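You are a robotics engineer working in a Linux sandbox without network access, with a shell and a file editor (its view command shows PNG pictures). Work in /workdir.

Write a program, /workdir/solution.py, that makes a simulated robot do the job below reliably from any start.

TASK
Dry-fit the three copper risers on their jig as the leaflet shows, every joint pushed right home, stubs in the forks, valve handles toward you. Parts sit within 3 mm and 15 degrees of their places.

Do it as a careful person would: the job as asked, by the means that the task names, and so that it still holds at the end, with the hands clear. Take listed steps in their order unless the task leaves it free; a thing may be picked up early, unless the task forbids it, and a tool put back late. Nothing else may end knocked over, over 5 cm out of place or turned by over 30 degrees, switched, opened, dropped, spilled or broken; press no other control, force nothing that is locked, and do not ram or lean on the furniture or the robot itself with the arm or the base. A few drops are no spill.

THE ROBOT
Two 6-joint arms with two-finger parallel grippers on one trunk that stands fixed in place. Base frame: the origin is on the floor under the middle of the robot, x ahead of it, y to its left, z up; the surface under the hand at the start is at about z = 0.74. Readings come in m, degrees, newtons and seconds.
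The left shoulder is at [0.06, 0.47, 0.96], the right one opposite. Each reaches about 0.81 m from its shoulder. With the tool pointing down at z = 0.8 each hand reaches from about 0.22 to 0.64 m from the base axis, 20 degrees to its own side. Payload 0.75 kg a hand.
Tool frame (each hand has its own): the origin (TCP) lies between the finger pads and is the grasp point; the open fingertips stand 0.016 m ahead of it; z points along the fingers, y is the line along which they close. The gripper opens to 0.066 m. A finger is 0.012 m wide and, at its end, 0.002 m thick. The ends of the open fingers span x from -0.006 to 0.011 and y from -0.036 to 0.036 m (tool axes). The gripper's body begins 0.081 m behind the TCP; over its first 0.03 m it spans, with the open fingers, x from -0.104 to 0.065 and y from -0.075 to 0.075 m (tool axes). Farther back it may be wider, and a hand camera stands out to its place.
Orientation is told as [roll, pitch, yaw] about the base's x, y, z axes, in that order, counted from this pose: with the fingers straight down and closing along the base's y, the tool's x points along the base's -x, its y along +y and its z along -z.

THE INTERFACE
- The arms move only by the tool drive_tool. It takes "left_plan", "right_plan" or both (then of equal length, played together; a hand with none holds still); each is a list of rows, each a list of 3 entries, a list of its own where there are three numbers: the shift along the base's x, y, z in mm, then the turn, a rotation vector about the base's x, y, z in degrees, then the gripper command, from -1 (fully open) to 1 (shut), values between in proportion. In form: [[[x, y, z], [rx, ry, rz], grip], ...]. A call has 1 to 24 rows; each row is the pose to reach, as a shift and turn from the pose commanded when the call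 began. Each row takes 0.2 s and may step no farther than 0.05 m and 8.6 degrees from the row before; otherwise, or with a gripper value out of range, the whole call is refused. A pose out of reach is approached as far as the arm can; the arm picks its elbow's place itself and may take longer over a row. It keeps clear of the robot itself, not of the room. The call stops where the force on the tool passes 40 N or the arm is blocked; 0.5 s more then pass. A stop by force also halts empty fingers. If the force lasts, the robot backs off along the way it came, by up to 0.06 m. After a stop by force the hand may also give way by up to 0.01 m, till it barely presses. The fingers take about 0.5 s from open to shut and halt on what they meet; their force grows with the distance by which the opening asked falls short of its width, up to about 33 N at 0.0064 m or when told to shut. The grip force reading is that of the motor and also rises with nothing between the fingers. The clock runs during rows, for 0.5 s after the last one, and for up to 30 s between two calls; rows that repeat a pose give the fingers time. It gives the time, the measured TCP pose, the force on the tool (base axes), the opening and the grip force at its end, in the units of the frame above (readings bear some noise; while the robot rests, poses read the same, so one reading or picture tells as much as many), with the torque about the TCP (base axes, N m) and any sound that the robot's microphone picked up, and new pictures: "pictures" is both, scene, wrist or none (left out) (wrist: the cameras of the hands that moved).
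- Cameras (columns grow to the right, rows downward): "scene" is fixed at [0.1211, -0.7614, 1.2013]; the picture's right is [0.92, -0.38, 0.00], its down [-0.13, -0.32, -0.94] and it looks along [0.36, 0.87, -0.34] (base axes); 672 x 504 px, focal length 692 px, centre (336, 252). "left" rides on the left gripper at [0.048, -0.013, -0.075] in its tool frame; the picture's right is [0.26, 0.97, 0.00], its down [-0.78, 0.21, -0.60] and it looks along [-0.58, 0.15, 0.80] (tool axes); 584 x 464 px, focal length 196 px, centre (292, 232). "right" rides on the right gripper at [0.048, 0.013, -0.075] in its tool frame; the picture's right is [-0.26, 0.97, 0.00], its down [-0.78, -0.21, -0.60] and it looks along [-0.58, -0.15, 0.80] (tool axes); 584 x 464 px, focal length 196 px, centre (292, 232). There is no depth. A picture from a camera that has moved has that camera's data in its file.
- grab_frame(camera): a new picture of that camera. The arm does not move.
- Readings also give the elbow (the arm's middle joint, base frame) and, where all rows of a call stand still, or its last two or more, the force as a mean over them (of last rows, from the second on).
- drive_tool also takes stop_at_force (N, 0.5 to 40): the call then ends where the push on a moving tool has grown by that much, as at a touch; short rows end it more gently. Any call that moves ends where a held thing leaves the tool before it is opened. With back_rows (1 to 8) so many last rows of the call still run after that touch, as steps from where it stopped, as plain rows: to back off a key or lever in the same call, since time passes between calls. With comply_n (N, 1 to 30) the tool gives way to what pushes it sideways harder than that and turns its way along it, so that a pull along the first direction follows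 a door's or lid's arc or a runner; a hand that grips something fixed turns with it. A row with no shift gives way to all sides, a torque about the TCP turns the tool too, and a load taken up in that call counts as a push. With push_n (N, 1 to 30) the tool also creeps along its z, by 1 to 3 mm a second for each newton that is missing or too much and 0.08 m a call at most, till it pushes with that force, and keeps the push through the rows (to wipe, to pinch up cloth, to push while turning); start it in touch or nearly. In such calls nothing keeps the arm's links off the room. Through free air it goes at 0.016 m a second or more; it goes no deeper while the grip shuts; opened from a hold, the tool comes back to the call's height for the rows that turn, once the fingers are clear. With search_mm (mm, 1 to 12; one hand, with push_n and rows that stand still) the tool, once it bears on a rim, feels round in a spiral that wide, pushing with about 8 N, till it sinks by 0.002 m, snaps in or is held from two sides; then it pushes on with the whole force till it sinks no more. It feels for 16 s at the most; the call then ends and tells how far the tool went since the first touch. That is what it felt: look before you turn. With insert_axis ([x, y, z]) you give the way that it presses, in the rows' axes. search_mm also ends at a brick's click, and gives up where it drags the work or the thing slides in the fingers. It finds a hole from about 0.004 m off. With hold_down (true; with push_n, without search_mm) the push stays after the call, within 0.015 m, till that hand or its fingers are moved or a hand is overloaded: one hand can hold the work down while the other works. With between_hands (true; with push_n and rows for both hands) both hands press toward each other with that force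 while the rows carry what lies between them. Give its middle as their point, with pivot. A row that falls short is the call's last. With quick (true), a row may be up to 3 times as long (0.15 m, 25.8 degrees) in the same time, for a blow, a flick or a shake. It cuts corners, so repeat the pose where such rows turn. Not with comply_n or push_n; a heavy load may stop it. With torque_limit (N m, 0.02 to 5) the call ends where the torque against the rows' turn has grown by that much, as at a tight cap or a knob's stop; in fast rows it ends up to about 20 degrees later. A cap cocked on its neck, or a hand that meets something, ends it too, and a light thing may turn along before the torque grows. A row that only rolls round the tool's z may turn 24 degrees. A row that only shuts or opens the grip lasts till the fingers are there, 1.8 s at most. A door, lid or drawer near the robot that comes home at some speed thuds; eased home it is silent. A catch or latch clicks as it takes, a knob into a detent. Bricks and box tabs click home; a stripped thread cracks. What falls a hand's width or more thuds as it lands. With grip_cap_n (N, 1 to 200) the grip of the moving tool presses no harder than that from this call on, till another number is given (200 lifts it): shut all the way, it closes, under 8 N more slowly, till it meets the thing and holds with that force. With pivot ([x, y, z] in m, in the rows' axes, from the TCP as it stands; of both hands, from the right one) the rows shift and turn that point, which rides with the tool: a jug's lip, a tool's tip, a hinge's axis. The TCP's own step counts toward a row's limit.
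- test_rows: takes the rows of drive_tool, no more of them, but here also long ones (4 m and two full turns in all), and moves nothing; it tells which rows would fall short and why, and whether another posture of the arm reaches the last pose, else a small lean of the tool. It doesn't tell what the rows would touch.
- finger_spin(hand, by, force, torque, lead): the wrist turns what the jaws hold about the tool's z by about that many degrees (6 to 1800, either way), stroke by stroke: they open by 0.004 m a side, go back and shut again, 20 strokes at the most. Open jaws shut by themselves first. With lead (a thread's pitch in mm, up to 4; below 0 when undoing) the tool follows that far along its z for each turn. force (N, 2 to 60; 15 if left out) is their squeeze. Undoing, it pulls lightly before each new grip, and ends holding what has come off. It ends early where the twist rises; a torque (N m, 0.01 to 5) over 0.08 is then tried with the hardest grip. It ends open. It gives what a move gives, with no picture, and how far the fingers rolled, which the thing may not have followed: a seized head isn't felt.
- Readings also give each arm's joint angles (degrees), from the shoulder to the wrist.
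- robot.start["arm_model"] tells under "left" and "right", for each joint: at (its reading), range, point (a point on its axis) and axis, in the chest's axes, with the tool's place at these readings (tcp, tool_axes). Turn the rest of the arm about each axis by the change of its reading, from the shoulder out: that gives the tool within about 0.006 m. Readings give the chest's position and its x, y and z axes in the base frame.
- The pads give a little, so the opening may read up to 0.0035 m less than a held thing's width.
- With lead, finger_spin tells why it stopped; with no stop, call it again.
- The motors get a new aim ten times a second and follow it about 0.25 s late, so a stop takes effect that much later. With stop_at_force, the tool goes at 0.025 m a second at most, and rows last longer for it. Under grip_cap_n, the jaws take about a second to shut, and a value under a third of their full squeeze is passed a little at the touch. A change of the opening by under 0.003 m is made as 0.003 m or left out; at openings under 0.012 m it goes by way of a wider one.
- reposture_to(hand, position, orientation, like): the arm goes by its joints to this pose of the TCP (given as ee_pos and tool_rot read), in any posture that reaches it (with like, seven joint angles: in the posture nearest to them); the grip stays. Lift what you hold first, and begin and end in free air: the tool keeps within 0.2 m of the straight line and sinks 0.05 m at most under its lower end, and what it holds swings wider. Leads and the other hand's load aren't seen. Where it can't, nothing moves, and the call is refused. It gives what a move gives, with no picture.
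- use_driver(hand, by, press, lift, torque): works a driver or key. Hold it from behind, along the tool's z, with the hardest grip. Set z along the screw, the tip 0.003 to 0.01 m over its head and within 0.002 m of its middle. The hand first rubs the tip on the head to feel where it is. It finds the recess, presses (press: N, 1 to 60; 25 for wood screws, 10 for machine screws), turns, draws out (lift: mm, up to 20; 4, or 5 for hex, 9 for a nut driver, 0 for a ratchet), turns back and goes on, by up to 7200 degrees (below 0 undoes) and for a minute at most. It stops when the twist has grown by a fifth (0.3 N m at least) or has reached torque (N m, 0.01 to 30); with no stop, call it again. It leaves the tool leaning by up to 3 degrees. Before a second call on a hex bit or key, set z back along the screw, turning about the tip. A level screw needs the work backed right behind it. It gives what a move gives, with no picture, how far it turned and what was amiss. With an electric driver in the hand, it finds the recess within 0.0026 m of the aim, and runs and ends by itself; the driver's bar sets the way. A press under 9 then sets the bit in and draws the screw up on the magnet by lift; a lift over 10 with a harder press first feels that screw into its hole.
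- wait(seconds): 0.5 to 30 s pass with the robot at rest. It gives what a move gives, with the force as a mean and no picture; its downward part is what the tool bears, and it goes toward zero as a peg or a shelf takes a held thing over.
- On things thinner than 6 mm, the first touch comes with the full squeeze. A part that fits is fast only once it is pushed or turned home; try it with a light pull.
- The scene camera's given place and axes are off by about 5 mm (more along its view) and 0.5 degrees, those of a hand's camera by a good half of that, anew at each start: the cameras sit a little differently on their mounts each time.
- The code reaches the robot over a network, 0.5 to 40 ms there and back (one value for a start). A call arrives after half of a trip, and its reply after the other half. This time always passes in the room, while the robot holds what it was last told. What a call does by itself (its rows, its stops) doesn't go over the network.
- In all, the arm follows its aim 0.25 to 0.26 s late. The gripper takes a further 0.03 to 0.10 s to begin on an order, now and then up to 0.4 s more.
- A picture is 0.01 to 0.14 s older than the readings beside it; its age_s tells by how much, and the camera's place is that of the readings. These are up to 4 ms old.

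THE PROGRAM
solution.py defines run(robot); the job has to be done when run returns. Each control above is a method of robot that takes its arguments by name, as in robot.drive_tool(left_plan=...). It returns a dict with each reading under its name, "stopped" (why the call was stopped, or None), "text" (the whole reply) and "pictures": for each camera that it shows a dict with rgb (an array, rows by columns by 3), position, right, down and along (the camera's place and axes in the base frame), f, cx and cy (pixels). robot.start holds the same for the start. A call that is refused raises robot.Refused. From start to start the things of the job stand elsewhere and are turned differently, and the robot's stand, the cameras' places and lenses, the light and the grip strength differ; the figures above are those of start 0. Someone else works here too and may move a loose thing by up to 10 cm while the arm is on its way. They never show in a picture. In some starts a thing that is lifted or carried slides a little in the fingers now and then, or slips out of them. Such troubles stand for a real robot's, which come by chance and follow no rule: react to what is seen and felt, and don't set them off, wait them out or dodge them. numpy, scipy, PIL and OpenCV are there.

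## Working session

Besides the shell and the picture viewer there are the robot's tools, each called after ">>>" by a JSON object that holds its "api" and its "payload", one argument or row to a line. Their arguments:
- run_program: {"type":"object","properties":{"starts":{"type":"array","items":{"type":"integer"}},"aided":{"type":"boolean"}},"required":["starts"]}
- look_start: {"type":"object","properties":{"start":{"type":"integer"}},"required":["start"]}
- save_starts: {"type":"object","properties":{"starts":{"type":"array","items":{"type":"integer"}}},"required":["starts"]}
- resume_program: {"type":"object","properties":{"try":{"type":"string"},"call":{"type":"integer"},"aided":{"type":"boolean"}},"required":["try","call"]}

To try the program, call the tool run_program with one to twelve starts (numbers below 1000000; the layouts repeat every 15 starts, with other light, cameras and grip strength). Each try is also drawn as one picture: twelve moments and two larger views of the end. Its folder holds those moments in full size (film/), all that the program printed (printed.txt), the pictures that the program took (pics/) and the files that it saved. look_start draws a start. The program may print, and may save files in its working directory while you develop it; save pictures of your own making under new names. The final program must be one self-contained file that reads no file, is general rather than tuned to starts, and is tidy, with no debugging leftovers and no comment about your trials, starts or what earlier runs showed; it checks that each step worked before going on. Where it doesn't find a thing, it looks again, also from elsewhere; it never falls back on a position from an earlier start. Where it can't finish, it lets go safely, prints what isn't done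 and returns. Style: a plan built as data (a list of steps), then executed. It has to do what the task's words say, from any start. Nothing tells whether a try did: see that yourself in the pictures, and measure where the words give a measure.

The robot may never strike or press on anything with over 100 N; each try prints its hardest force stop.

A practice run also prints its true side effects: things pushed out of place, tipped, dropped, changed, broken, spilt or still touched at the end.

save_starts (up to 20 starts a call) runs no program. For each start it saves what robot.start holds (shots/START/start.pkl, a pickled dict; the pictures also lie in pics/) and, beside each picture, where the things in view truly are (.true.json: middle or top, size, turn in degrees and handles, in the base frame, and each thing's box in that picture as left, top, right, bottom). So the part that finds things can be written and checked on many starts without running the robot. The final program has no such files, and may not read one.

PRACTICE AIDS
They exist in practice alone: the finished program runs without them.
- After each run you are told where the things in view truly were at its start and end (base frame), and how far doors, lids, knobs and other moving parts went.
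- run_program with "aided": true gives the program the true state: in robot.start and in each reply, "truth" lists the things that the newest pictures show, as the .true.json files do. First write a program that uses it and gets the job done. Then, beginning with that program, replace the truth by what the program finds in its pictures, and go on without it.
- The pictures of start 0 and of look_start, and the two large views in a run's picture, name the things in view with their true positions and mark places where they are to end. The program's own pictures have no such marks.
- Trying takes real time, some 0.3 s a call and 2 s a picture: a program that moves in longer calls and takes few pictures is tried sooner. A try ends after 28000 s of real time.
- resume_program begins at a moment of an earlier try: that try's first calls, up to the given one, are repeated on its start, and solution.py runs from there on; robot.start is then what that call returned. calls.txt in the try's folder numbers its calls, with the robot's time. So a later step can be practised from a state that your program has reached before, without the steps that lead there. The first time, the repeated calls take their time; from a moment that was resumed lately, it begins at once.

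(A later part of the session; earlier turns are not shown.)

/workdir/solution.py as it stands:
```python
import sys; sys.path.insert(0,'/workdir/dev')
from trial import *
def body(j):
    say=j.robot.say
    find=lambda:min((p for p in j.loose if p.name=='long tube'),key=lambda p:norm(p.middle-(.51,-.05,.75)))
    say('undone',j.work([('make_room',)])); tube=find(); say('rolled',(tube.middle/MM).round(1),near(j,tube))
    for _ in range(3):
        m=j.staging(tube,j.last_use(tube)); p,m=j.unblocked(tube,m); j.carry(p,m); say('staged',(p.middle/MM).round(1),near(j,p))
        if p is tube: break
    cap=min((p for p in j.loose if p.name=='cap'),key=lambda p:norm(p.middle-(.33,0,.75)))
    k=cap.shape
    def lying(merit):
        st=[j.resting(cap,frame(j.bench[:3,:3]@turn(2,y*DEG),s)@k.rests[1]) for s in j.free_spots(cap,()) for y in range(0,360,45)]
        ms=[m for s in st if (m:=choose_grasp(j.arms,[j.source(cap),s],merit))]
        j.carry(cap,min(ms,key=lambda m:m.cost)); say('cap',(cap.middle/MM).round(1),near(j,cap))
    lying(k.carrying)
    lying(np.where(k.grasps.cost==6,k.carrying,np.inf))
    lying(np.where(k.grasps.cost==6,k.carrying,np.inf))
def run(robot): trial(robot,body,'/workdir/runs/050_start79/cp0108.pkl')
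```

```bash
cd /workdir; cat src/a_base.py src/c_arms.py
```

```text
"""Dry-fits the three copper risers on their jig.

Both hands first photograph the bench. The pictures calibrate the arms and give the places of the jig, the
leaflet and the parts. Then the steps in PLAN are done in turn: one hand brings a part to its joint, the other
hand's camera measures part and joint, and the part is eased in, pushed home and checked in new pictures.

Lengths are in metres and angles in radians, except in the tables of shapes (mm) and where a name says degrees.
"""
import itertools
from collections import Counter, namedtuple
from contextlib import suppress
from functools import cache, cached_property

import cv2
import numpy as np
from scipy.linalg import block_diag
from scipy.ndimage import uniform_filter1d
from scipy.sparse.csgraph import dijkstra
from scipy.spatial import ConvexHull
from scipy.spatial.transform import Rotation

MM, DEG = 1e-3, np.pi / 180
X, Y, Z = np.eye(3)
RNG = np.random.default_rng(0)


class Trouble(Exception):
    """A step did not work out."""


class Missing(Trouble):
    """The map has no part of a kind that is needed."""


class NoWay(Trouble):
    """An arm finds no clear way to its goal."""


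class Unjoined(Trouble):
    """A part has not entered its joint."""


class Lost(Trouble):
    """A part cannot be taken where the map has it."""

    def __init__(self, part, why="is not where it was"):
        super().__init__(f"a {part.name} {why}")
        self.part = part


# ---------------------------------------------------------------- frames

def norm(v):
    return np.linalg.norm(v, axis=-1)


def unit(v):
    return v / np.maximum(norm(v), 1e-12)[..., None]


def turn(axis, angle):
    """Rotation matrices about a coordinate axis (0, 1 or 2)."""
    c, s = np.cos(angle), np.sin(angle)
    i, j = (axis + 1) % 3, (axis + 2) % 3
    R = np.zeros(np.shape(angle) + (3, 3))
    R[..., axis, axis], R[..., i, i], R[..., j, j], R[..., j, i], R[..., i, j] = 1, c, c, s, -s
    return R


def from_rotvec(w):
    return Rotation.from_rotvec(w).as_matrix()


def to_rotvec(R):
    return Rotation.from_matrix(R).as_rotvec()


def frame(R=np.eye(3), p=(0, 0, 0)):
    T = np.zeros(np.broadcast_shapes(np.shape(R)[:-2], np.shape(p)[:-1]) + (4, 4))
    T[..., :3, :3], T[..., :3, 3], T[..., 3, 3] = R, p, 1
    return T


def shift(p):
    return frame(p=p)


def inv(T):
    R = np.swapaxes(T[..., :3, :3], -1, -2)
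    return frame(R, -(R @ T[..., :3, 3:])[..., 0])


def apply(T, points):
    return np.asarray(points) @ T[:3, :3].T + T[:3, 3]


def placed(T, points):
    """Points carried by frames, one frame to each point."""
    return (T[..., :3, :3] @ np.asarray(points)[..., None])[..., 0] + T[..., :3, 3]


def twisted(T, x):
    """T shifted by x[:3] and turned about its own origin by x[3:]."""
    return frame(from_rotvec(x[3:]) @ T[:3, :3], T[:3, 3] + x[:3])


def twist_between(A, B):
    return np.r_[B[:3, 3] - A[:3, 3], to_rotvec(B[:3, :3] @ A[:3, :3].T)]


def angle_between(a, b):
    return np.arccos(np.clip((unit(a) * unit(b)).sum(-1), -1, 1))


def swing(a, b):
    """The least rotation that takes direction a to direction b."""
    return from_rotvec(unit(np.cross(a, b)) * angle_between(a, b)[..., None])


def grid(*axes):
    return [a.ravel() for a in np.meshgrid(*axes, indexing="ij")]


def leaning(azimuth, tilt, roll):
    """Tool axes that lean from straight down toward an azimuth. Roll 0 has the camera under the fingers."""
    return turn(2, azimuth) @ turn(1, -tilt) @ np.diag([-1.0, 1, -1]) @ turn(2, roll)


# ---------------------------------------------------------------- arm kinematics

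UPPER, FORE, HAND, CRANK = np.hypot(0.3, 0.06), 0.3, 0.1997, np.arctan2(0.06, 0.3)
TOOL_AXES = turn(1, np.pi / 2)
LOWEST = np.radians([-120, -80, 20, -171, 12, -171])
HIGHEST = np.radians([120, 69.5, 165, 171, 120, 171])


def chain(shoulder, q):
    """Tool frame, and a point and the direction of each joint's axis."""
    q = np.moveaxis(q, -1, 0)
    waist = turn(2, q[0])
    elbow = shoulder + (waist @ turn(1, q[1] + CRANK))[..., 2] * UPPER
    fore = waist @ turn(1, q[1] + q[2] - np.pi / 2) @ turn(0, q[3])
    wrist = elbow + fore[..., 0] * FORE
    hand = fore @ turn(1, q[4]) @ turn(0, q[5])
    base = shoulder + 0 * elbow
    points = np.stack([base, base, elbow, wrist, wrist, wrist], -2)
    axes = np.stack([waist[..., 2], waist[..., 1], waist[..., 1], fore[..., 0], fore[..., 1], hand[..., 0]], -2)
    return frame(hand @ TOOL_AXES, wrist + hand[..., 0] * HAND), points, axes


def inverse(shoulder, T):
    """Joint angles for tool frames, with the wrist bent the positive way; NaN out of reach."""
    w = T[..., :3, 3] - T[..., :3, 2] * HAND - shoulder
    cosine = (norm(w) ** 2 - UPPER ** 2 - FORE ** 2) / (2 * UPPER * FORE)
    bend = np.arccos(np.where(np.abs(cosine) < 1, cosine, np.nan))
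    waist = np.arctan2(w[..., 1], w[..., 0])
    lift = np.arctan2(norm(w[..., :2]), w[..., 2]) - np.arctan2(FORE * np.sin(bend), UPPER + FORE * cosine)
    M = turn(1, np.pi / 2 - lift - bend) @ turn(2, -waist) @ T[..., :3, :3] @ TOOL_AXES.T
    return np.stack([waist, lift - CRANK, bend + CRANK, np.arctan2(M[..., 1, 0], -M[..., 2, 0]),
                     np.arccos(M[..., 0, 0].clip(-1, 1)), np.arctan2(M[..., 0, 1], M[..., 0, 2])], -1)


def strain(q):
    """How awkward postures are: 0 well inside the joints' ranges, infinite outside."""
    room = np.nan_to_num(np.minimum(q - LOWEST, HIGHEST - q), nan=-1) / DEG
    cost = (np.clip(1 - room / [20, 15, 30, 15, 15, 15], 0, 1) ** 2).sum(-1)
    return np.where(room.min(-1) > 0, cost, np.inf)


# ---------------------------------------------------------------- driving soft joints

STIFFNESS = np.array([95.0, 265, 300, 67, 120, 30])
FRICTION = np.radians([0.26, 0.09, 0.36, 0.08, 0.06, 0.27])
GEAR_LOSS = np.array([0, 0.53, 0, 0, 0, 0])
MOMENTS = (4.8, 2.7, 0.57)
NUDGE = np.radians([0, 0, 0, 0, 0, 2.0])
PARK = np.radians([0, -20, 100, 0, 80, 0])


class Arm:
    """One arm. `q` is where its joints truly stand, `aim` what the robot has been told, as it counts them."""

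    def __init__(self, name, reading):
        self.name, self.sign = name, 1 if name == "right" else -1
        self.shoulder = np.array([0.06, -0.47 * self.sign, 0.96])
        self.offset, self.mount, self.excess = np.zeros((3, 6))
        self.opening, self.gauge, self.held, self.grip, self.grasp, self.bias = OPEN, OPEN, None, None, None, np.eye(4)
        self.read(reading)
        self.guess_aim()
        picture = reading["pictures"][name]
        axes = Rotation.from_matrix(np.array([picture[key] for key in ("right", "down", "along")]).T).as_matrix()
        self.lens = inv(self.read_pose) @ frame(axes, picture["position"])

    def read(self, reading):
        def get(key):
            return np.array(reading[f"{self.name}_{key}"], float)

        coarse = np.radians(get("joint angles"))[[0, 1, 3, 4, 5, 6]] * [self.sign, 1, 1, self.sign, 1, self.sign]
        R = Rotation.from_euler("xyz", get("tool_rot"), degrees=True).as_matrix() @ leaning(0, 0, 0)
        self.read_pose = frame(R, get("ee_pos"))
        self.counted = coarse
        J = self.jacobian(coarse) / np.array([0.1 * MM] * 3 + [0.04 * DEG] * 3)[:, None]
        miss = twist_between(self.pose(coarse), self.read_pose) / np.array([0.1 * MM] * 3 + [0.04 * DEG] * 3)
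        self.counted = coarse + np.linalg.solve(J.T @ J + np.eye(6) / (0.04 * DEG) ** 2, J.T @ miss)
        self.width = float(get("width"))
        if self.held:
            self.held.T = self.pose() @ self.grip

    def guess_aim(self):
        """Reckon from the readings what the robot aims at: at the start, and after it has stopped a call."""
        self.aim, self.journeys = self.counted - 0.8 * self.sag(self.counted), 0

    def learn(self, overshoot, far):
        """A move through free air has overshot its goal. The mean over long moves tells how far off the aim was guessed."""
        self.journeys += far
        drift = far * overshoot / (self.journeys + 1)
        self.aim = self.aim + drift
        self.excess = np.clip(self.excess + 0.35 * np.clip(overshoot - drift, -0.6 * DEG, 0.6 * DEG), -DEG, DEG)

    @property
    def q(self):
        return self.counted + self.offset

    def holds(self):
        """Whether the jaws are still kept apart by the part they took."""
        return bool(self.held) and self.width > 0.5 * self.gauge

    def slip(self):
        """How far the held part has shifted and turned in the jaws, in the tool's axes."""
        return twist_between(np.eye(4), self.grip @ self.held.shape.grasps.tool[self.grasp])

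    def pose(self, q=None):
        return chain(self.shoulder, self.q if q is None else q)[0]

    def camera(self, q=None):
        return self.pose(q) @ twisted(self.lens, self.mount)

    def movers(self, q, opening, load=True):
        """The shapes of forearm, gripper and load, with their frames in the postures q."""
        T, points, axes = chain(self.shoulder, q)
        along, across = axes[..., 3, :], axes[..., 4, :]
        forearm = frame(np.stack([along, across, np.cross(along, across)], -1), points[..., 3, :])
        return hand(T, opening) + [(FOREARM, forearm)] + ([(self.held.shape, T @ self.grip)] if load and self.held else [])

    def things(self, q=None):
        return [Thing(self.name, shape, T) for shape, T in self.movers(self.q if q is None else q, self.width, False)]

    def solve(self, T):
        return inverse(self.shoulder, T)

    def jacobian(self, q, point=(0, 0, 0)):
        T, points, axes = chain(self.shoulder, q)
        return np.vstack([np.cross(axes, apply(T, point) - points).T, axes.T])

    def sag(self, q):
        """How far the arm's weight bends each joint."""
        T, points, axes = chain(self.shoulder, q)
        links = (points[..., 2, :] - points[..., 1, :], points[..., 3, :] - points[..., 2, :], T[..., :3, 2])
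        return sum(moment * (axes * np.cross(unit(link), -Z)[..., None, :]).sum(-1) * (np.arange(6) < joints)
                   for link, moment, joints in zip(links, MOMENTS, (2, 3, 6))) / STIFFNESS

    def friction(self, q):
        """How far each joint's aim has to lead it before it moves."""
        return FRICTION + GEAR_LOSS * np.abs(self.sag(q))

    def line(self, T):
        """Postures along the straight line to the tool frame T."""
        A = self.pose()
        x = twist_between(A, T)
        n = int(max(norm(x[:3]) / (8 * MM), norm(x[3:]) / (4 * DEG))) + 1
        path = self.solve(np.array([twisted(A, x * (i + 1) / n) for i in range(n)]))
        if not np.abs(np.diff(np.vstack([self.q, path]), axis=0)).max() < 45 * DEG:
            raise Trouble(f"the {self.name} arm cannot follow a straight line there")
        return path

    def trim(self, start, T, point, axis, slack):
        """A posture close by that puts a point of the tool as T does. Stiff joints stay put where they can."""
        across = np.eye(3) - np.outer(axis, axis)
        W = block_diag(across / (0.25 * MM) + np.outer(axis, axis) / slack, (across + 0.25 * np.outer(axis, axis)) / DEG)
        options = []
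        for moving in itertools.product((False, True), repeat=3):
            q, use = start.copy(), np.array(moving + (True,) * 3)
            for _ in range(3):
                A = self.pose(q)
                miss = W @ np.r_[apply(T, point) - apply(A, point), twist_between(A, T)[3:]]
                J = (W @ self.jacobian(q, point))[:, use]
                damping = 1 / (8 * DEG) ** 2
                step = np.linalg.solve(J.T @ J + damping * np.eye(use.sum()), J.T @ miss + damping * (start - q)[use])
                q[use] += step
            options.append((((miss - J @ step) ** 2).sum() + np.dot(moving, (1, 1, 2.5)), q))
        return min(options, key=lambda option: option[0])[1]

    def paced(self, path, pace):
        """Postures along a path, one for each row, that ease in and out."""
        knots = np.vstack([self.q, path])
        count = (np.abs(np.diff(knots, axis=0)).max(1) / (2 * DEG)).astype(int) + 1
        fine = np.vstack([knots[:1]] + [np.linspace(a, b, n + 1)[1:] for a, b, n in zip(knots, knots[1:], count)])
        T = self.pose(fine)
        steps = np.max([norm(np.diff(T[:, :3, 3], axis=0)) / pace,
                        norm(to_rotvec(T[1:, :3, :3] @ np.swapaxes(T[:-1, :3, :3], 1, 2))) / min(7 * DEG, pace / 0.15),
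                        np.abs(np.diff(fine, axis=0)).max(1) / (10 * DEG)], axis=0)
        s = np.r_[0, np.cumsum(steps + 1e-9)]
        n = int(s[-1] + min(s[-1], 1)) + 1
        speed = np.minimum(np.minimum(np.arange(1, n + 1) / 1.5, np.arange(n, 0, -1) / 2.5), 1)
        at = np.cumsum(speed) / speed.sum() * s[-1]
        return np.stack([np.interp(at, s, column) for column in fine.T], 1)

    def schedule(self, path, pace, push=None):
        """Aims that make the joints follow a path against their friction, and then exert a push or come to ease."""
        rows, slow = self.paced(path, pace), pace < 20 * MM
        driven = np.abs(rows - self.q).max(0) > 0.02 * DEG
        self.excess *= np.exp(-np.abs(rows - self.q).max() / (30 * DEG))
        lead = self.aim + self.sag(self.counted) - self.counted
        friction, aims = self.friction(rows[-1]), []
        ease = ~driven * np.clip(lead + self.excess, -friction - 0.1 * DEG, friction + 0.1 * DEG) - self.excess
        if push is not None:
            ease = ease + self.jacobian(rows[-1], push[1])[:3].T @ push[0] / STIFFNESS

        def add(q, way, rate, until=np.inf):
            nonlocal lead
            while True:
                gap = ease + friction * way * driven - lead
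                lead = lead + gap / max(1, np.abs(gap).max() / rate)
                aims.append(q - self.offset - self.sag(q - self.offset) + lead)
                if np.abs(gap).max() - rate <= until:
                    return

        way = np.sign(rows[0] - self.q)
        if slow and driven[1:3].any():
            add(self.q, way, 0.5 * DEG, 0.2 * DEG)
        for before, q in zip([self.q, *rows], rows):
            way = np.where(np.abs(q - before) > 1e-5, np.sign(q - before), way)
            add(q, way, 0.8 * DEG)
        if driven[:3].any():
            add(rows[-1], way, 0.5 * DEG, 0)
        if push is None:
            for nudge in (1, -1, 0):
                add(rows[-1], 0, 0.35 * DEG)
                aims[-1] += slow * nudge * NUDGE
        return np.array(aims), driven

    def stir(self, q, point, axis, radii):
        """Changes of aim that circle a point of the tool round an axis, by the joints that move easily."""
        J, ease = self.jacobian(q, point), np.array([0.25, 0, 0, 1, 1, 1])
        A = np.vstack([np.linalg.svd(axis[None])[2][1:] @ J[:3], 0.3 * axis @ J[:3], 0.02 * J[3:]]) * ease
        phase = np.arange(len(radii)) + RNG.uniform(0, 2 * np.pi)
        circle = np.c_[np.cos(phase), np.sin(phase)] * np.array(radii)[:, None] * MM
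        changes = ease * (np.linalg.solve(A.T @ A + 0.015 ** 2 * np.eye(6), A.T)[:, :2] @ circle.T).T
        return changes + (ease > 0) * np.clip(3 * np.diff(changes, axis=0, prepend=0), -FRICTION, FRICTION)


class Body:
    """Both arms, and the calls that move them."""

    def __init__(self, robot):
        self.robot = robot
        self.left, self.right = self.arms = [Arm(name, robot.start) for name in ("left", "right")]

    def other(self, arm):
        return self.left if arm is self.right else self.right

    def play(self, aims):
        """Send rows of aims to the robot."""
        count = max(map(len, aims.values()))
        for first in range(0, count, 24):
            plans, ends = {}, {}
            for arm, rows in aims.items():
                rows = rows[np.minimum(np.arange(first, min(first + 24, count)), len(rows) - 1)]
                ends[arm], twists = rows[-1].copy(), [twist_between(arm.pose(arm.aim), T) for T in arm.pose(rows)]
                plans[arm.name + "_plan"] = [[(x[:3] / MM).tolist(), (x[3:] / DEG).tolist(), 1 - 2 * arm.opening / OPEN]
                                             for x in twists]
            try:
                reply = self.robot.drive_tool(**plans)
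            except self.robot.Refused as refusal:
                raise Trouble(f"the robot refuses a move ({refusal})") from None
            for arm in self.arms:
                arm.aim = ends.get(arm, arm.aim)
                arm.read(reply)
            stop = reply["stopped"] or next((key for key in reply if "out of reach" in key), None)
            if stop:
                for arm in aims:
                    arm.guess_aim()
                raise Trouble(stop)
            if any(arm.held and not arm.holds() for arm in aims):
                raise Trouble("a part has slipped from the fingers")

    def move(self, paths, pace=30 * MM, free=True):
        """Follow joint paths at `pace` per row."""
        plans, starts = {arm: arm.schedule(path, pace) for arm, path in paths.items()}, {arm: arm.q for arm in paths}
        self.play({arm: aims for arm, (aims, _) in plans.items()})
        for arm, path in paths.items() if free else ():
            arm.learn(plans[arm][1] * (arm.q - np.atleast_2d(path)[-1]), np.abs(arm.q - starts[arm]).max() > 30 * DEG)

    def slide(self, arm, T, pace=12 * MM, free=True):
        self.move({arm: arm.line(T)}, pace, free)

    def settle(self, arm, T, point, axis, within, slack):
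        """Trim the arm till a point of the tool is where T puts it, `within` across an axis and `slack` along it."""
        for _ in range(4):
            miss, askew = apply(T, point) - apply(arm.pose(), point), norm(twist_between(arm.pose(), T)[3:])
            if norm(np.cross(miss, axis)) < within and abs(miss @ axis) < slack and askew < 3 * DEG:
                return
            self.move({arm: arm.trim(arm.q, T, point, axis, slack)}, 4 * MM)

    def push(self, arm, T, axis, force, radii=()):
        """Move the held part or the fingertips against an axis to where the tool frame T puts it, add a force, then stir."""
        tip = arm.grip[:3, 3] if arm.held else FINGERTIP
        end = arm.trim(arm.q, T, tip, axis, 0.5 * MM)
        aims = arm.schedule([end], 2.5 * MM, (-force * axis, tip))[0]
        self.play({arm: np.vstack([aims, aims[-1] + arm.stir(end, tip, axis, (*radii, 0))])})

    def ease(self, arm):
        """Take the load off the joints where they stand."""
        self.play({arm: np.linspace(arm.aim, arm.counted - arm.sag(arm.counted), 4)[1:]})

    def set_jaws(self, arm, opening):
        arm.opening = opening
        self.play({arm: np.tile(arm.aim, (2, 1))})
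```

```bash
cd /workdir; cat src/g_job.py
```

```text
# ---------------------------------------------------------------- the plan

class Step(namedtuple("Step", "part riser base")):
    """A part goes on a riser, into or onto its base."""

    @property
    def key(self):
        return self.riser, self.part

    @property
    def below(self):
        return self.riser, self.base

    def __str__(self):
        return f"{self.part} of the {self.riser} riser"


PLAN = [
    Step("medium tube", "cold", "flange"), Step("medium tube", "hot", "flange"), Step("medium tube", "return", "flange"),
    Step("tee", "cold", "medium tube"), Step("tee", "hot", "medium tube"), Step("elbow", "return", "medium tube"),
    Step("long tube", "cold", "tee"), Step("long tube", "hot", "tee"), Step("long tube", "return", "elbow"),
    Step("cap", "cold", "long tube"), Step("cap", "hot", "long tube"), Step("cap", "return", "long tube"),
    Step("short tube", "cold", "tee"), Step("short tube", "hot", "tee"),
    Step("blue valve", "cold", "short tube"), Step("red valve", "hot", "short tube"),
    Step("arrester", "cold", "blue valve"), Step("arrester", "hot", "red valve"),
]

MOUNTING = [("mount", step) for step in PLAN]
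AGENDA = ([("survey",), ("tow",), ("make_room",), *MOUNTING[:6], ("make_room",), *MOUNTING[6:]]
          + [("review", step) for part in ("blue valve", "red valve", "arrester", "cap")
             for step in PLAN if step.part == part])

# First views of the left hand (x, y, z in cm; azimuth, tilt, roll in degrees); the right hand mirrors them.
SURVEY = [(34, 18, 93, -30, 5, 0), (45, 27, 93, 20, 30, -60), (42, 14, 93, 5, 55, 0), (36, -2, 93, -20, 40, -40),
          (52, 8, 94, -15, 58, -150), (54, 22, 94, 10, 50, -160), (43, 2, 93, -55, 35, 120), (33, 8, 93, -50, 15, 90),
          (50, 8, 93, -85, 60, 0), (44, 0, 96, -75, 80, -20)]
# Stretches of the bench to look over, from the jig (mm), and the room that things not yet seen may take.
ZONES = [(-230, 290), (-210, 150), (-70, 140), (-40, 270), (70, 220), (60, 50), (40, -170), (-200, -170), (-190, 0)]
UNSEEN = Shape(box((200, 900), (-900, 900), (700, 860), False),
               Hull([(x, y, z) for x, z in ((560, 740), (900, 740), (900, 1100), (770, 1100)) for y in (-900, 900)], False))
CLUTTER = Shape(box((-312, 200), (-400, 400), (-BOARD, 66), False))


def reviews(riser, *parts):
    """The tasks of looking at those of the named parts that a riser has."""
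    return [("review", step) for part in parts for step in PLAN if step.key == (riser, part)]


def is_level(T):
    return abs(T[2, 2]) < 0.5


def across(T):
    """The level direction across a level part: a turn about it lifts the part's outer end."""
    return unit(np.cross(T[:3, 2], Z))


def ring(radius, z=0):
    return turn(2, np.arange(6) * np.pi / 3)[:, :, 0] * radius + z * Z


# ---------------------------------------------------------------- knowing the bench

class Surveyor(Body):
    """Keeps the map: the fixtures, the loose parts, and the mounted ones with their places, by riser and name."""

    def __init__(self, robot):
        super().__init__(robot)
        self.fixtures, self.loose, self.mounted, self.places = [Thing("bench", UNSEEN, np.eye(4))], [], {}, {}
        self.vanished, self.confirmed, self.snags, self.errand = [], [], [], None

    def things(self, *but):
        return [thing for thing in [*self.fixtures, *self.mounted.values(), *self.loose] if thing not in but]

    def go(self, arm, *goals):
        """Move to the first of these postures to which there is a clear way; the narrower the way, the slower."""
        for berth, q in itertools.product(BERTHS, goals):
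            path = route(arm, q, self.things(arm.held) + self.other(arm).things(), berth)
            if path is not None:
                return self.move({arm: path}, berth + 4 * MM)
        raise NoWay(f"the {arm.name} arm finds no clear way")

    def park(self, *arms):
        """Bring arms to their rest. If one is hemmed in by the other, that goes first."""
        for arm in arms:
            if np.abs(arm.q - PARK).max() > 5 * DEG:
                try:
                    self.go(arm, PARK)
                except NoWay:
                    self.go(self.other(arm), PARK)
                    self.go(arm, PARK)

    def look(self, arm):
        """A new picture. Loose parts in whose places it shows the bare mat are noted."""
        view = View(self.robot.grab_frame(camera=arm.name)["pictures"][arm.name], arm, self.other(arm))
        self.vanished += [part for part in self.loose if view.frames(part.middle) and view.mat_share(part) > 0.85
                          and not hidden(part.middle[None], view.eye, opaque(self.things(part)), 5 * MM)]
        return view

    def take_stock(self):
        for part in self.vanished:
            if part in self.loose and part not in self.confirmed:
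                raise Lost(part)

    def photograph(self):
        """The first pictures, each time from a slightly different height."""
        self.move({arm: PARK for arm in self.arms})
        views, lift = [], RNG.uniform(0, 1.5)
        for arm in self.arms:
            for x, y, z, azimuth, tilt, roll in SURVEY:
                R = leaning(-arm.sign * azimuth * DEG, tilt * DEG, -arm.sign * roll * DEG)
                self.go(arm, arm.solve(frame(R, np.array([x, -arm.sign * y, z + lift]) / 100)))
                views.append(self.look(arm))
            self.park(arm)
        return views

    def furnish(self, jig, points):
        self.jig, self.bench = Thing("jig", JIG, jig), jig @ shift(-BOARD * MM * Z)
        self.fixtures = [Thing("bench", BENCH, jig), self.jig, Thing("plinth", PLINTH, np.eye(4)),
                         Thing("leaflet", LEAFLET, find_leaflet(points, jig))]
        self.fixtures += [Thing("furniture", shape, jig) for shape in (RACK, CRADLE, *NEIGHBOURS)]
        for riser, place in FLANGES.items():
            self.places[riser, "flange"] = jig @ place
            self.mounted[riser, "flange"] = Thing("flange", FLANGE, self.places[riser, "flange"])
        for part, riser, base in PLAN:
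            self.places[riser, part] = self.places[riser, base] @ outlet(base, part)
        self.landmarks = [self.jig, *self.mounted.values()]

    def missing(self):
        have = Counter(thing.name for thing in self.things())
        return list((Counter(step.part for step in PLAN) - have).elements())

    def scout(self, spots, slant):
        """Look down on spots of the bench, each from a direction taken by chance."""
        views, clutter = [], Thing("clutter", CLUTTER, self.jig.T)
        self.fixtures.append(clutter)
        for spot in spots:
            arm, wish = self.left if spot[1] > 0 else self.right, unit(Z + slant * ring(1)[RNG.integers(6)])
            try:
                self.park(self.other(arm))
                self.go(arm, *viewpoints(arm, spot + ring(70 * MM), self.things(), self.things(clutter),
                                         lambda way: 8 * (1 - way @ wish), (0.16, 0.25)))
                views.append(self.look(arm))
            except Trouble:
                continue
        self.fixtures.remove(clutter)
        return views

    def search(self, views=(), near=None):
        """Find the missing parts: near a spot, if there is one to suspect, then all over the bench."""
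        self.park(*self.arms)
        views, zones = list(views), apply(self.bench, np.c_[ZONES, np.full(len(ZONES), 10)] * MM)
        rounds = [(zones, 0.2, near is not None), (zones, 0.7, near is not None), (zones, 0.7, True)]
        if near is not None:
            rounds[1] = rounds[0]
            rounds[0] = (np.r_[near[:2], BENCH_HEIGHT + 10 * MM] + ring(50 * MM)[[0, 2, 3, 5]], 0.5, True)
        for spots, slant, anyhow in rounds:
            views += self.scout(spots, slant)
            chart = Chart(views, self.jig.T)
            self.loose = [part for part in self.loose if not chart.lacks(part)]
            self.loose += find_parts(chart, self.missing(), self.things(), anyhow)
            if not self.missing():
                break
        self.park(*self.arms)

    def survey(self):
        views = self.photograph()
        points = calibrate(self.arms, views)
        self.furnish(find_jig(views), points)
        self.search(views)


# ---------------------------------------------------------------- choosing what to do

class Planner(Surveyor):
    """Finds grasps, and places on the bench to change them."""

    def station(self, part, poses, way, built, **options):
        fixed = self.fixtures[1:] + [thing for thing in built or self.mounted.values() if thing is not part]
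        movable = [thing for thing in self.loose if thing is not part]
        return Station(part.shape, poses, way, self.bench, fixed, movable, self.snags, **options)

    def resting(self, part, T, built=None, far=False):
        """The station of a part that rests at T. If that is far off, the hand may lean well over to the side."""
        kind, spins = part.shape, np.zeros(1)
        poses = shift(max(-apply(inv(self.bench) @ T, kind.skin)[:, 2].min(), 0) * Z) @ T @ kind.likenesses
        if kind.spins_freely(T):
            spins = np.arange(0, 360, 10) * DEG
        elif kind.round:
            spins = np.add.outer((0, 180), np.arange(-30, 31, 5) if far else (-10, 0, 10)).ravel() * DEG
            poses = poses @ frame(turn(2, np.arctan2(poses[:, 2, 1], poses[:, 2, 0])))
        poses = (poses[:, None] @ frame(turn(2, spins))).reshape(-1, 4, 4)
        stubs = [thing for thing in built or self.mounted.values() if is_level(thing.T)]
        roofed = clearance([(kind, shift(np.outer((30, 45), MM * Z)) @ T)], stubs, 20 * MM).min() < 15 * MM
        way = np.outer((0, 8) if roofed else (0, 15, 45), MM * Z)
        return self.station(part, poses, way, built, costs=3 * roofed, dip=9 * MM * far)

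    def source(self, part, built=None):
        return self.resting(part, part.T, built, min(norm(part.middle - arm.shoulder) for arm in self.arms) > 0.64)

    def target(self, part, step, built=None):
        """The station at a step's joint. A stub comes down into its fork, and the jaws close level on what lies level."""
        place = self.places[step.key]
        poses = place @ frame(turn(2, np.arange(0, 360, 6) * DEG if part.shape.round else np.zeros(1)))
        axis, up = place[:3, 2] * MM, self.bench[:3, 2] * MM
        if not is_level(place):
            return self.station(part, poses, [-axis, 14 * axis, 28 * axis], built, care=4)
        way = [-6 * axis, 17 * axis, 18 * axis + 24 * up if step.part == "long tube" else 28 * axis]
        costs = 20 * np.abs(poses[:, 2, 1]) ** (2 if step.part == "long tube" else 3)
        return self.station(part, poses, way, built, costs=costs, care=4)

    def built_before(self, step):
        """The flanges and the parts that are to be in place before a step."""
        return self.landmarks[1:] + [Thing(name, KINDS[name], self.places[riser, name])
                                     for name, riser, _ in PLAN[:PLAN.index(step)]]

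    def free_spots(self, part, shunned):
        """The roomiest spots before the jig, off the bench's edge and the shunned visits' sweep: left, middle and right."""
        x, y = grid(np.arange(-270, -140, 10), np.arange(-220, 290, 10))
        spots = apply(self.bench, np.c_[x, y, 0 * x] * MM)
        gaps = [thing.shape.distance(apply(inv(thing.T), spots + 5 * MM * Z)) for thing in self.things(part)[1:]]
        gaps += [norm((spots[:, None] + 40 * MM * Z - visit.sweep) * (1, 1, 0.6)).min(1) - 25 * MM for visit in shunned]
        room = np.min(gaps + [(x + 320) / 2 * MM], 0)
        merit = np.minimum(room, norm(part.shape.half) + 45 * MM) - 0.1 * np.abs(spots[:, 0] - 0.38)
        sides = np.digitize(spots[:, 1], (-0.06, 0.08)) + 9 * (room < 23 * MM)
        return [spots[sides == side][merit[sides == side].argmax()] for side in range(3) if side in sides]

    def stages(self, part, built=None, shunned=()):
        """The stations where a part may be set down."""
        kind = part.shape
        rests = kind.rests[:{"tee": 2, "elbow": 1}.get(part.name, 2 if abs(part.T[2, 2]) < 0.9 else 1)]
        poses = [frame(self.bench[:3, :3] @ turn(2, yaw * DEG), spot) @ rest
                 for spot in self.free_spots(part, shunned) for rest in rests
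                 for yaw in range(0, 1 if kind.spins_freely(rest) else 180 if "tube" in part.name else 360, 20)]
        room = clearance([(kind, np.reshape(poses, (-1, 4, 4)))], self.things(part)[1:], 15 * MM)
        return [self.resting(part, T, built) for T in itertools.compress(poses, room > 14 * MM)]

    def staging(self, part, step, limit=np.inf, shunned=()):
        """The best move that sets a part down where it can be taken for its step, or failing that, anywhere."""
        kind, built = part.shape, self.built_before(step)
        source, stages, target = self.source(part), self.stages(part, built, shunned), self.target(part, step, built)
        onward, best = [(target, kind.joining)] + ([] if limit < np.inf else [(None, 0)]), None
        if not choose_grasp(self.arms, [source], kind.carrying, limit):
            return None
        for goal, merit in onward:
            bounds = [bound(self.arms, [source, stage], kind.carrying)
                      + (bound(self.arms, [stage, goal], merit) if goal else 0) for stage in stages]
            for rank, i in enumerate(np.argsort(bounds)):
                if bounds[i] + 0.1 * rank < limit:
                    second = choose_grasp(self.arms, [stages[i], goal], merit, limit) if goal else Move(20, None, None, None)
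                    first = second and choose_grasp(self.arms, [source, stages[i]], kind.carrying, limit - second.cost)
                    if first:
                        best = first._replace(cost=first.cost + second.cost)
                        limit = best.cost
            if best:
                return best
        return None

    def next_move(self, step):
        """The part to take for a step, the move, and whether that move goes to the joint."""
        parts = [part for part in self.loose if part.name == step.part]
        if not parts:
            raise Missing(f"no {step.part} is to be found")
        target, best, limit = self.target(parts[0], step), None, np.inf
        for part in parts:
            target = self.target(part, step) if self.crowds_jig(part) or self.crowds_jig(parts[0]) else target
            move = choose_grasp(self.arms, [self.source(part), target], part.shape.joining, limit)
            if move:
                best, limit = (part, move, True), move.cost
        ideal = choose_grasp(self.arms, [target], parts[0].shape.joining)
        if not ideal:
            raise Trouble(f"no hand can reach the {step.riser} riser with a {step.part}")
        for part in parts:
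            move = limit - DETOUR > ideal.cost + 1.5 and self.staging(part, step, limit - DETOUR)
            if move:
                best, limit = (part, move, False), move.cost + DETOUR
        if not best:
            raise Lost(parts[0], "lies where no hand can take it")
        return best

    def towing(self, valve, step):
        """The long tube to tow a valve by, the move, and the shortest haul along the jig that brings it in easy reach."""
        poses, up, options = self.places[step.key] @ frame(turn(2, np.arange(0, 360, 6) * DEG)), MM * Z, []
        for side in (1, -1):
            hauls = (self.jig.T[:3, :3] @ (3, side * length, 0) * MM for length in range(60, 240, 20))
            haul = next((haul for haul in hauls if choose_grasp(
                self.arms, [self.resting(valve, shift(0.9 * haul) @ valve.T)], valve.shape.carrying, 3)), None)
            track = [] if haul is None else [(valve.shape, shift(np.outer(np.linspace(0.1, 1, 10), haul)) @ valve.T)]
            if not track or clearance(track, [*self.fixtures[1:], *self.mounted.values()], ROOM).min() < 0:
                continue
            way = [-up, 14 * up, haul / 2, haul, haul + 28 * up, 28 * up]
            for tube in (part for part in self.loose if part.name == "long tube"):
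                stations = [self.source(tube), self.station(tube, poses, way, None)]
                if move := choose_grasp(self.arms, stations, tube.shape.joining):
                    move.visits[1].blockers += [part for part in self.loose if part is not valve
                                                and clearance(track, [part], 10 * MM).min() < 10 * MM]
                    options.append((tube, move, haul))
        if not options:
            raise Trouble(f"the {valve.name} cannot be brought within reach")
        return min(options, key=lambda option: option[1].cost)

    def fingering(self, part, points, outward, azimuths, tilts):
        """The arm and the tool frame that best put the edge of the shut fingertips on one of some points of a part."""
        R = leaning(*np.radians(grid(azimuths, tilts, (0, 180))))
        inward, options = -outward @ R, []
        for arm, point in itertools.product(self.arms, points):
            tools = frame(R, point) @ shift(-FINGERTIP - 5 * MM * np.sign(inward * X))
            q = arm.solve(np.vstack([tools, tools @ shift(-BACK_OFF * Z)]))
            room = clearance(arm.movers(np.nan_to_num(q), 0), self.things(part), 10 * MM).reshape(2, -1).min(0)
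            costs = strain(q).reshape(2, -1).max(0) + 3 * angle_between(inward, Z) ** 2 - room / MM
            options += [(costs[i], arm, tools[i]) for i in np.flatnonzero(np.isfinite(costs) & (room > 0))]
        return min(options, key=lambda option: option[0])[1:] if options else None

    def crowds_jig(self, part):
        x, y, _ = apply(inv(self.jig.T), part.middle)
        return x > -0.14 and abs(y) < 0.3

    def last_use(self, part):
        return [step for step in PLAN if step.part == part.name][-1]

    def shut_in(self, part):
        """Whether the risers will make a part much harder to take by the time it is needed."""
        now, later = (choose_grasp(self.arms, [self.source(part, built)], part.shape.carrying)
                      for built in (None, self.built_before(self.last_use(part))))
        return bool(now) and (not later or later.cost > now.cost + 2)
```

```bash
cd /workdir; cat dev/trial.py | head -120; ls runs | tail -20; cat build.py
```

```text
from rig import *
import glob,copy,resource
TN={'medium cut':'medium tube','long cut':'long tube','short cut':'short tube','tee':'tee','elbow':'elbow','end cap':'cap','red-':'red valve','blue-':'blue valve','arrester':'arrester'}
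def kind_of(t): return next((v for k,v in TN.items() if k in t['name']),t['name'])
def fact(t): c=np.array(t['centre'])*1e3; return f"{kind_of(t)[:4]}({c[0]:.0f},{c[1]:.0f},{c[2]:.0f} t{t['tilt']} y{t['yaw']:.0f})"
def facts(j,riser):
    if riser=='bench': return ' '.join(fact(t) for t in j.robot.seen if 'red-' in t['name'] or t['centre'][2]>.8 and 'long' in t['name'])
    p=j.places[riser,'flange'][:3,3]
    return ' '.join(fact(t) for t in sorted(j.robot.seen,key=lambda t:t['centre'][2]) if abs(t['centre'][1]-p[1])<.025 and abs(t['centre'][0]-p[0]+.05)<.09 and t['centre'][2]>.785)
def near(j,p):
    T=[t for t in j.robot.seen if kind_of(t)==p.name]
    return fact(min(T,key=lambda t:norm(np.array(t['centre'])-p.middle))) if T else ''
def off(j,key):
    p=j.mounted[key]; P=j.places[key]; d=(p.middle-apply(P,p.shape.middle))/MM; w=twist_between(P,p.T)[3:]/DEG
    return f"{key[1][:4]}[{d[0]:.1f} {d[1]:.1f} {d[2]:.1f}|{w[0]:.0f} {w[1]:.0f} {w[2]:.0f}]"
def wrap(name,before=None,after=None):
    f=getattr(Job,name)
    def g(j,*a,**k):
        if before: before(j,*a,**k)
        r=f(j,*a,**k)
        if after: after(j,r,*a,**k)
        return r
    setattr(Job,name,g)
LAST={}
_fit=sol.fit
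def fit(views,things,loose,*a,**k):
    who=sys._getframe(1).f_code.co_name
    if who in('measure','sights','fault') and len(loose)+(who=='sights')>1:
        s=LAST['spy']; V=[copy.copy(v) for v in views]
        for v in V: v.rgb=cv2.imencode('.png',v.rgb,[cv2.IMWRITE_PNG_COMPRESSION,1])[1]; v.arm=None
        os.makedirs('fits',exist_ok=True); os.path.exists(f'fits/{s.n:04d}_{who}.pkl') or dump((V,things,loose,a,k,s.seen),f'fits/{s.n:04d}_{who}.pkl')
    r=_fit(views,things,loose,*a,**k); LAST.update(views=views,things=list(things)+[t for t in loose if t not in things],shares={**LAST['shares'],**r} if who=='measure' and len(loose)==1 else r); return r
sol.fit=fit
def snap(j,tag,P,size=150):
    V=LAST['views']; sheet([crop(v,LAST['things'],P,size,3) for v in V[:4]],min(len(V),4),f'{j.robot.n:04d}_{tag}.jpg')
def sh(): return ' '.join(f'{x:.2f}' for x in LAST['shares'].values())
def m_after(j,seat,arm,step,pose,doubt):
    part=arm.held; b=(apply(arm.bias,part.T[:3,3])-part.T[:3,3])/MM
    x=None if seat is None else (inv(frame(swing(Z,seat[:3,2]),seat[:3,3]))@part.T)
    G=part.shape.grasps.tool[arm.grasp]; s=twist_between(inv(G),arm.grip)
    j.robot.say('  meas',None if x is None else f'{(x[:3,3]/MM).round(1)} tilt {angle_between(x[:3,2],Z)/DEG:.0f}',sh(),'bias',b.round(1),'slip',(s[:3]/MM).round(1),(s[3:]/DEG).round(),off(j,(step.riser,step.base)),facts(j,step.riser))
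    T=part.T; part.T=inv(arm.bias)@T; snap(j,'m',pose[:3,3]); part.T=T
wrap('measure',after=m_after)
wrap('advance',after=lambda j,r,arm,seat,out,force,radii=():j.robot.say(f'     push to {out/MM:.1f} {force}N -> {r/MM:.1f} aside {apart(arm.held.T,seat)[1]/MM:.1f}',j.robot.last[arm.name+'_wrist_force']))
wrap('hover',after=lambda j,r,arm,seat,out,lift=0:j.robot.say('     hover',(np.array(apart(arm.held.T,shift(lift*Z)@seat))/MM).round(1)))
wrap('lay',after=lambda j,r,arm,step,place,out=0:j.robot.say('     lay',((arm.held.T-place)[:3,3]/MM).round(1)))
wrap('take',before=lambda j,part,m:j.robot.say('take',told(j,part,m)),after=lambda j,r,part,m:j.robot.say('  width',m.arm.width))
def s_before(j,arm,part): LAST['was']=part.T
def s_after(j,r,arm,part):
    d=twist_between(LAST['was'],part.T); j.robot.say('  sight',r,sh(),(d[:3]/MM).round(1),(d[3:]/DEG).round(),(part.middle/MM).round(1),near(j,part)); snap(j,'s',part.middle,200)
wrap('sights',s_before,s_after)
wrap('set_down',after=lambda j,r,arm,v:j.robot.say('  set down'))
wrap('recover',before=lambda j,t:j.robot.say('RECOVER',t,t and [f.name for f in traceback.extract_tb(t.__traceback__) if f.name!='g']),after=lambda j,r,t:checkpoint(j,f'recovered, missing {j.missing()}'))
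def w_after(j,r,arm,step,visit,spent=()):
    w=j.other(arm).camera()[:3,3]-visit.pose[:3,3]; w0=apply(visit.tool,EYE)-visit.pose[:3,3]
    j.robot.say(f'  watch d{norm(w)/MM:.0f} axis{angle_between(w,visit.pose[:3,2])/DEG:.0f} own{angle_between(w,w0)/DEG:.0f}')
wrap('watch',after=w_after)
def g_after(j,r,step,views):
    p,b=j.mounted[step.key],j.mounted[step.below]
    j.robot.say('  fault',r,sh(),off(j,step.below),off(j,step.key),f'rel {apart(p.T,b.T@outlet(step.base,step.part))[0]/MM:.1f}',facts(j,step.riser)); snap(j,'g',p.middle,220)
wrap('fault',after=g_after)
def checkpoint(j,tag): dump(j,f'cp{j.robot.n:04d}.pkl'); j.robot.say('==',tag,f'clock {j.robot.last["clock"]:.0f} cpu {time.process_time():.0f} mem {resource.getrusage(0).ru_maxrss//1000}')
for a in ('mount','refit','review','nudge'): wrap(a,after=lambda j,r,step,a=a:checkpoint(j,f'{a} {step.riser} {step.part} -> {[t[0] for t in r]}'))
wrap("fingering",after=lambda j,r,*a:j.robot.say("finger",r and (r[0].name,tool(r[1]))))
wrap('survey',after=lambda j,r:checkpoint(j,f'survey jig {j.jig.T[:3,3]/MM} missing {j.missing()}'))
wrap('search',after=lambda j,r,*a,**k:j.robot.say('search done, missing',j.missing(),[f'{p.name[:4]}{(p.middle/MM).round().astype(int).tolist()}' for p in j.loose]))
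def finish(j,agenda):
    undone=j.work(agenda); j.leave(); undone=[' '.join(map(str,t)) for t in undone]; j.robot.say('UNDONE',undone); print('undone',len(undone),undone[:3])
def rest_of(j): return [t for t in AGENDA[3:] if t[0]!='mount' or t[1].key not in j.mounted]
def trial(robot,body,cp=None):
    s=LAST['spy']=Spy(robot)
    if cp: j=load(cp,s); s.n=int(cp[-8:-4]); j.__dict__.setdefault('confirmed',[]); j.__dict__.setdefault('snags',[]); j.errand=None
    else: j=Job(s)
    try: body(j)
    except Exception: s.say(traceback.format_exc()); checkpoint(j,'crash')
    finally: s.close()
046_start19
046_start4
046_start5
046_start9
047_start4
048_start63
048_start64
048_start65
048_start69
048_start70
048_start73
049_start63
050_start78
050_start79
050_start80
050_start82
050_start84
050_start86
051_start79
052_start79
import glob,sys
s=''.join(open(f).read() for f in sorted(glob.glob('/workdir/src/[a-z]_*.py')))
open('/workdir/dev/sol.py','w').write(s)
if 'final' in sys.argv: open('/workdir/solution.py','w').write(s)
```

```bash
cd /workdir; cat tmp/fin.py; cat tmp/full.py; ls runs/050_start79 | head -30
```

```text
"final truth against the nominal places"
import sys,pickle,re,numpy as np
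NOM={'medium':[(0,80,800),(0,0,800),(0,-80,796.5)],'tee':[(-8,80,845),(-8,0,845)],'elbow':[(-9.7,-80,835.4)],'long':[(-59.8,80,845),(-59.8,0,845),(-63.3,-80,845)],
'cap':[(-100.9,80,845),(-100.9,0,845),(-104.4,-80,845)],'short':[(0,80,879.5),(0,0,879.5)],'valve':[(-11,80,914),(-11,0,914)],'arrester':[(0,80,966),(0,0,966)]}
def judge(T,x0,y0):
    out=[];worst=0
    for t in T:
        k=next((k for k in NOM if k in t['name']),None)
        if not k: continue
        c=np.array(t['centre'])*1e3-(x0,y0,0); d=c-np.array(NOM[k]); i=np.linalg.norm(d,axis=1).argmin(); e=np.linalg.norm(d[i]); worst=max(worst,e)
        if e>1.9: out.append(f"{'HCR'[i] if k!='elbow' else 'R'}-{k}({d[i][0]:.0f},{d[i][1]:.0f},{d[i][2]:.0f})={e:.1f}")
    return worst,out
if __name__=='__main__':
  for run in sys.argv[1:]:
    log=pickle.load(open(f'/workdir/runs/{run}/log.pkl','rb')); L=open(f'/workdir/runs/{run}/exp.txt').read().split('\n')
    jig=[float(x) for x in re.search(r'jig \[ *([-\d.]+) +([-\d.]+)',[l for l in L if 'survey jig' in l][0]).groups()]
    x0=round((jig[0]-545)/50)*50+545; y0=round(jig[1]/50)*50
    T=next(x[2]['truth'] for x in log[::-1] if x[2].get('truth')); w,o=judge(T,x0,y0)
    print(run,len(log),len(T),f'worst {w:.1f}',*o)
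import sys; sys.path.insert(0,'/workdir/dev')
from trial import *
def body(j): finish(j,AGENDA)
def run(robot): trial(robot,body)
0074_s.jpg
0089_s.jpg
0111_s.jpg
0123_m.jpg
0129_m.jpg
0132_m.jpg
0136_m.jpg
0143_m.jpg
0169_s.jpg
0180_m.jpg
0184_m.jpg
0191_m.jpg
0198_m.jpg
0205_m.jpg
0212_m.jpg
0220_g.jpg
0226_s.jpg
0236_m.jpg
0239_m.jpg
0243_m.jpg
0249_m.jpg
0255_g.jpg
0260_s.jpg
0275_s.jpg
0284_m.jpg
0287_m.jpg
0291_m.jpg
0296_m.jpg
0302_g.jpg
0308_s.jpg
```

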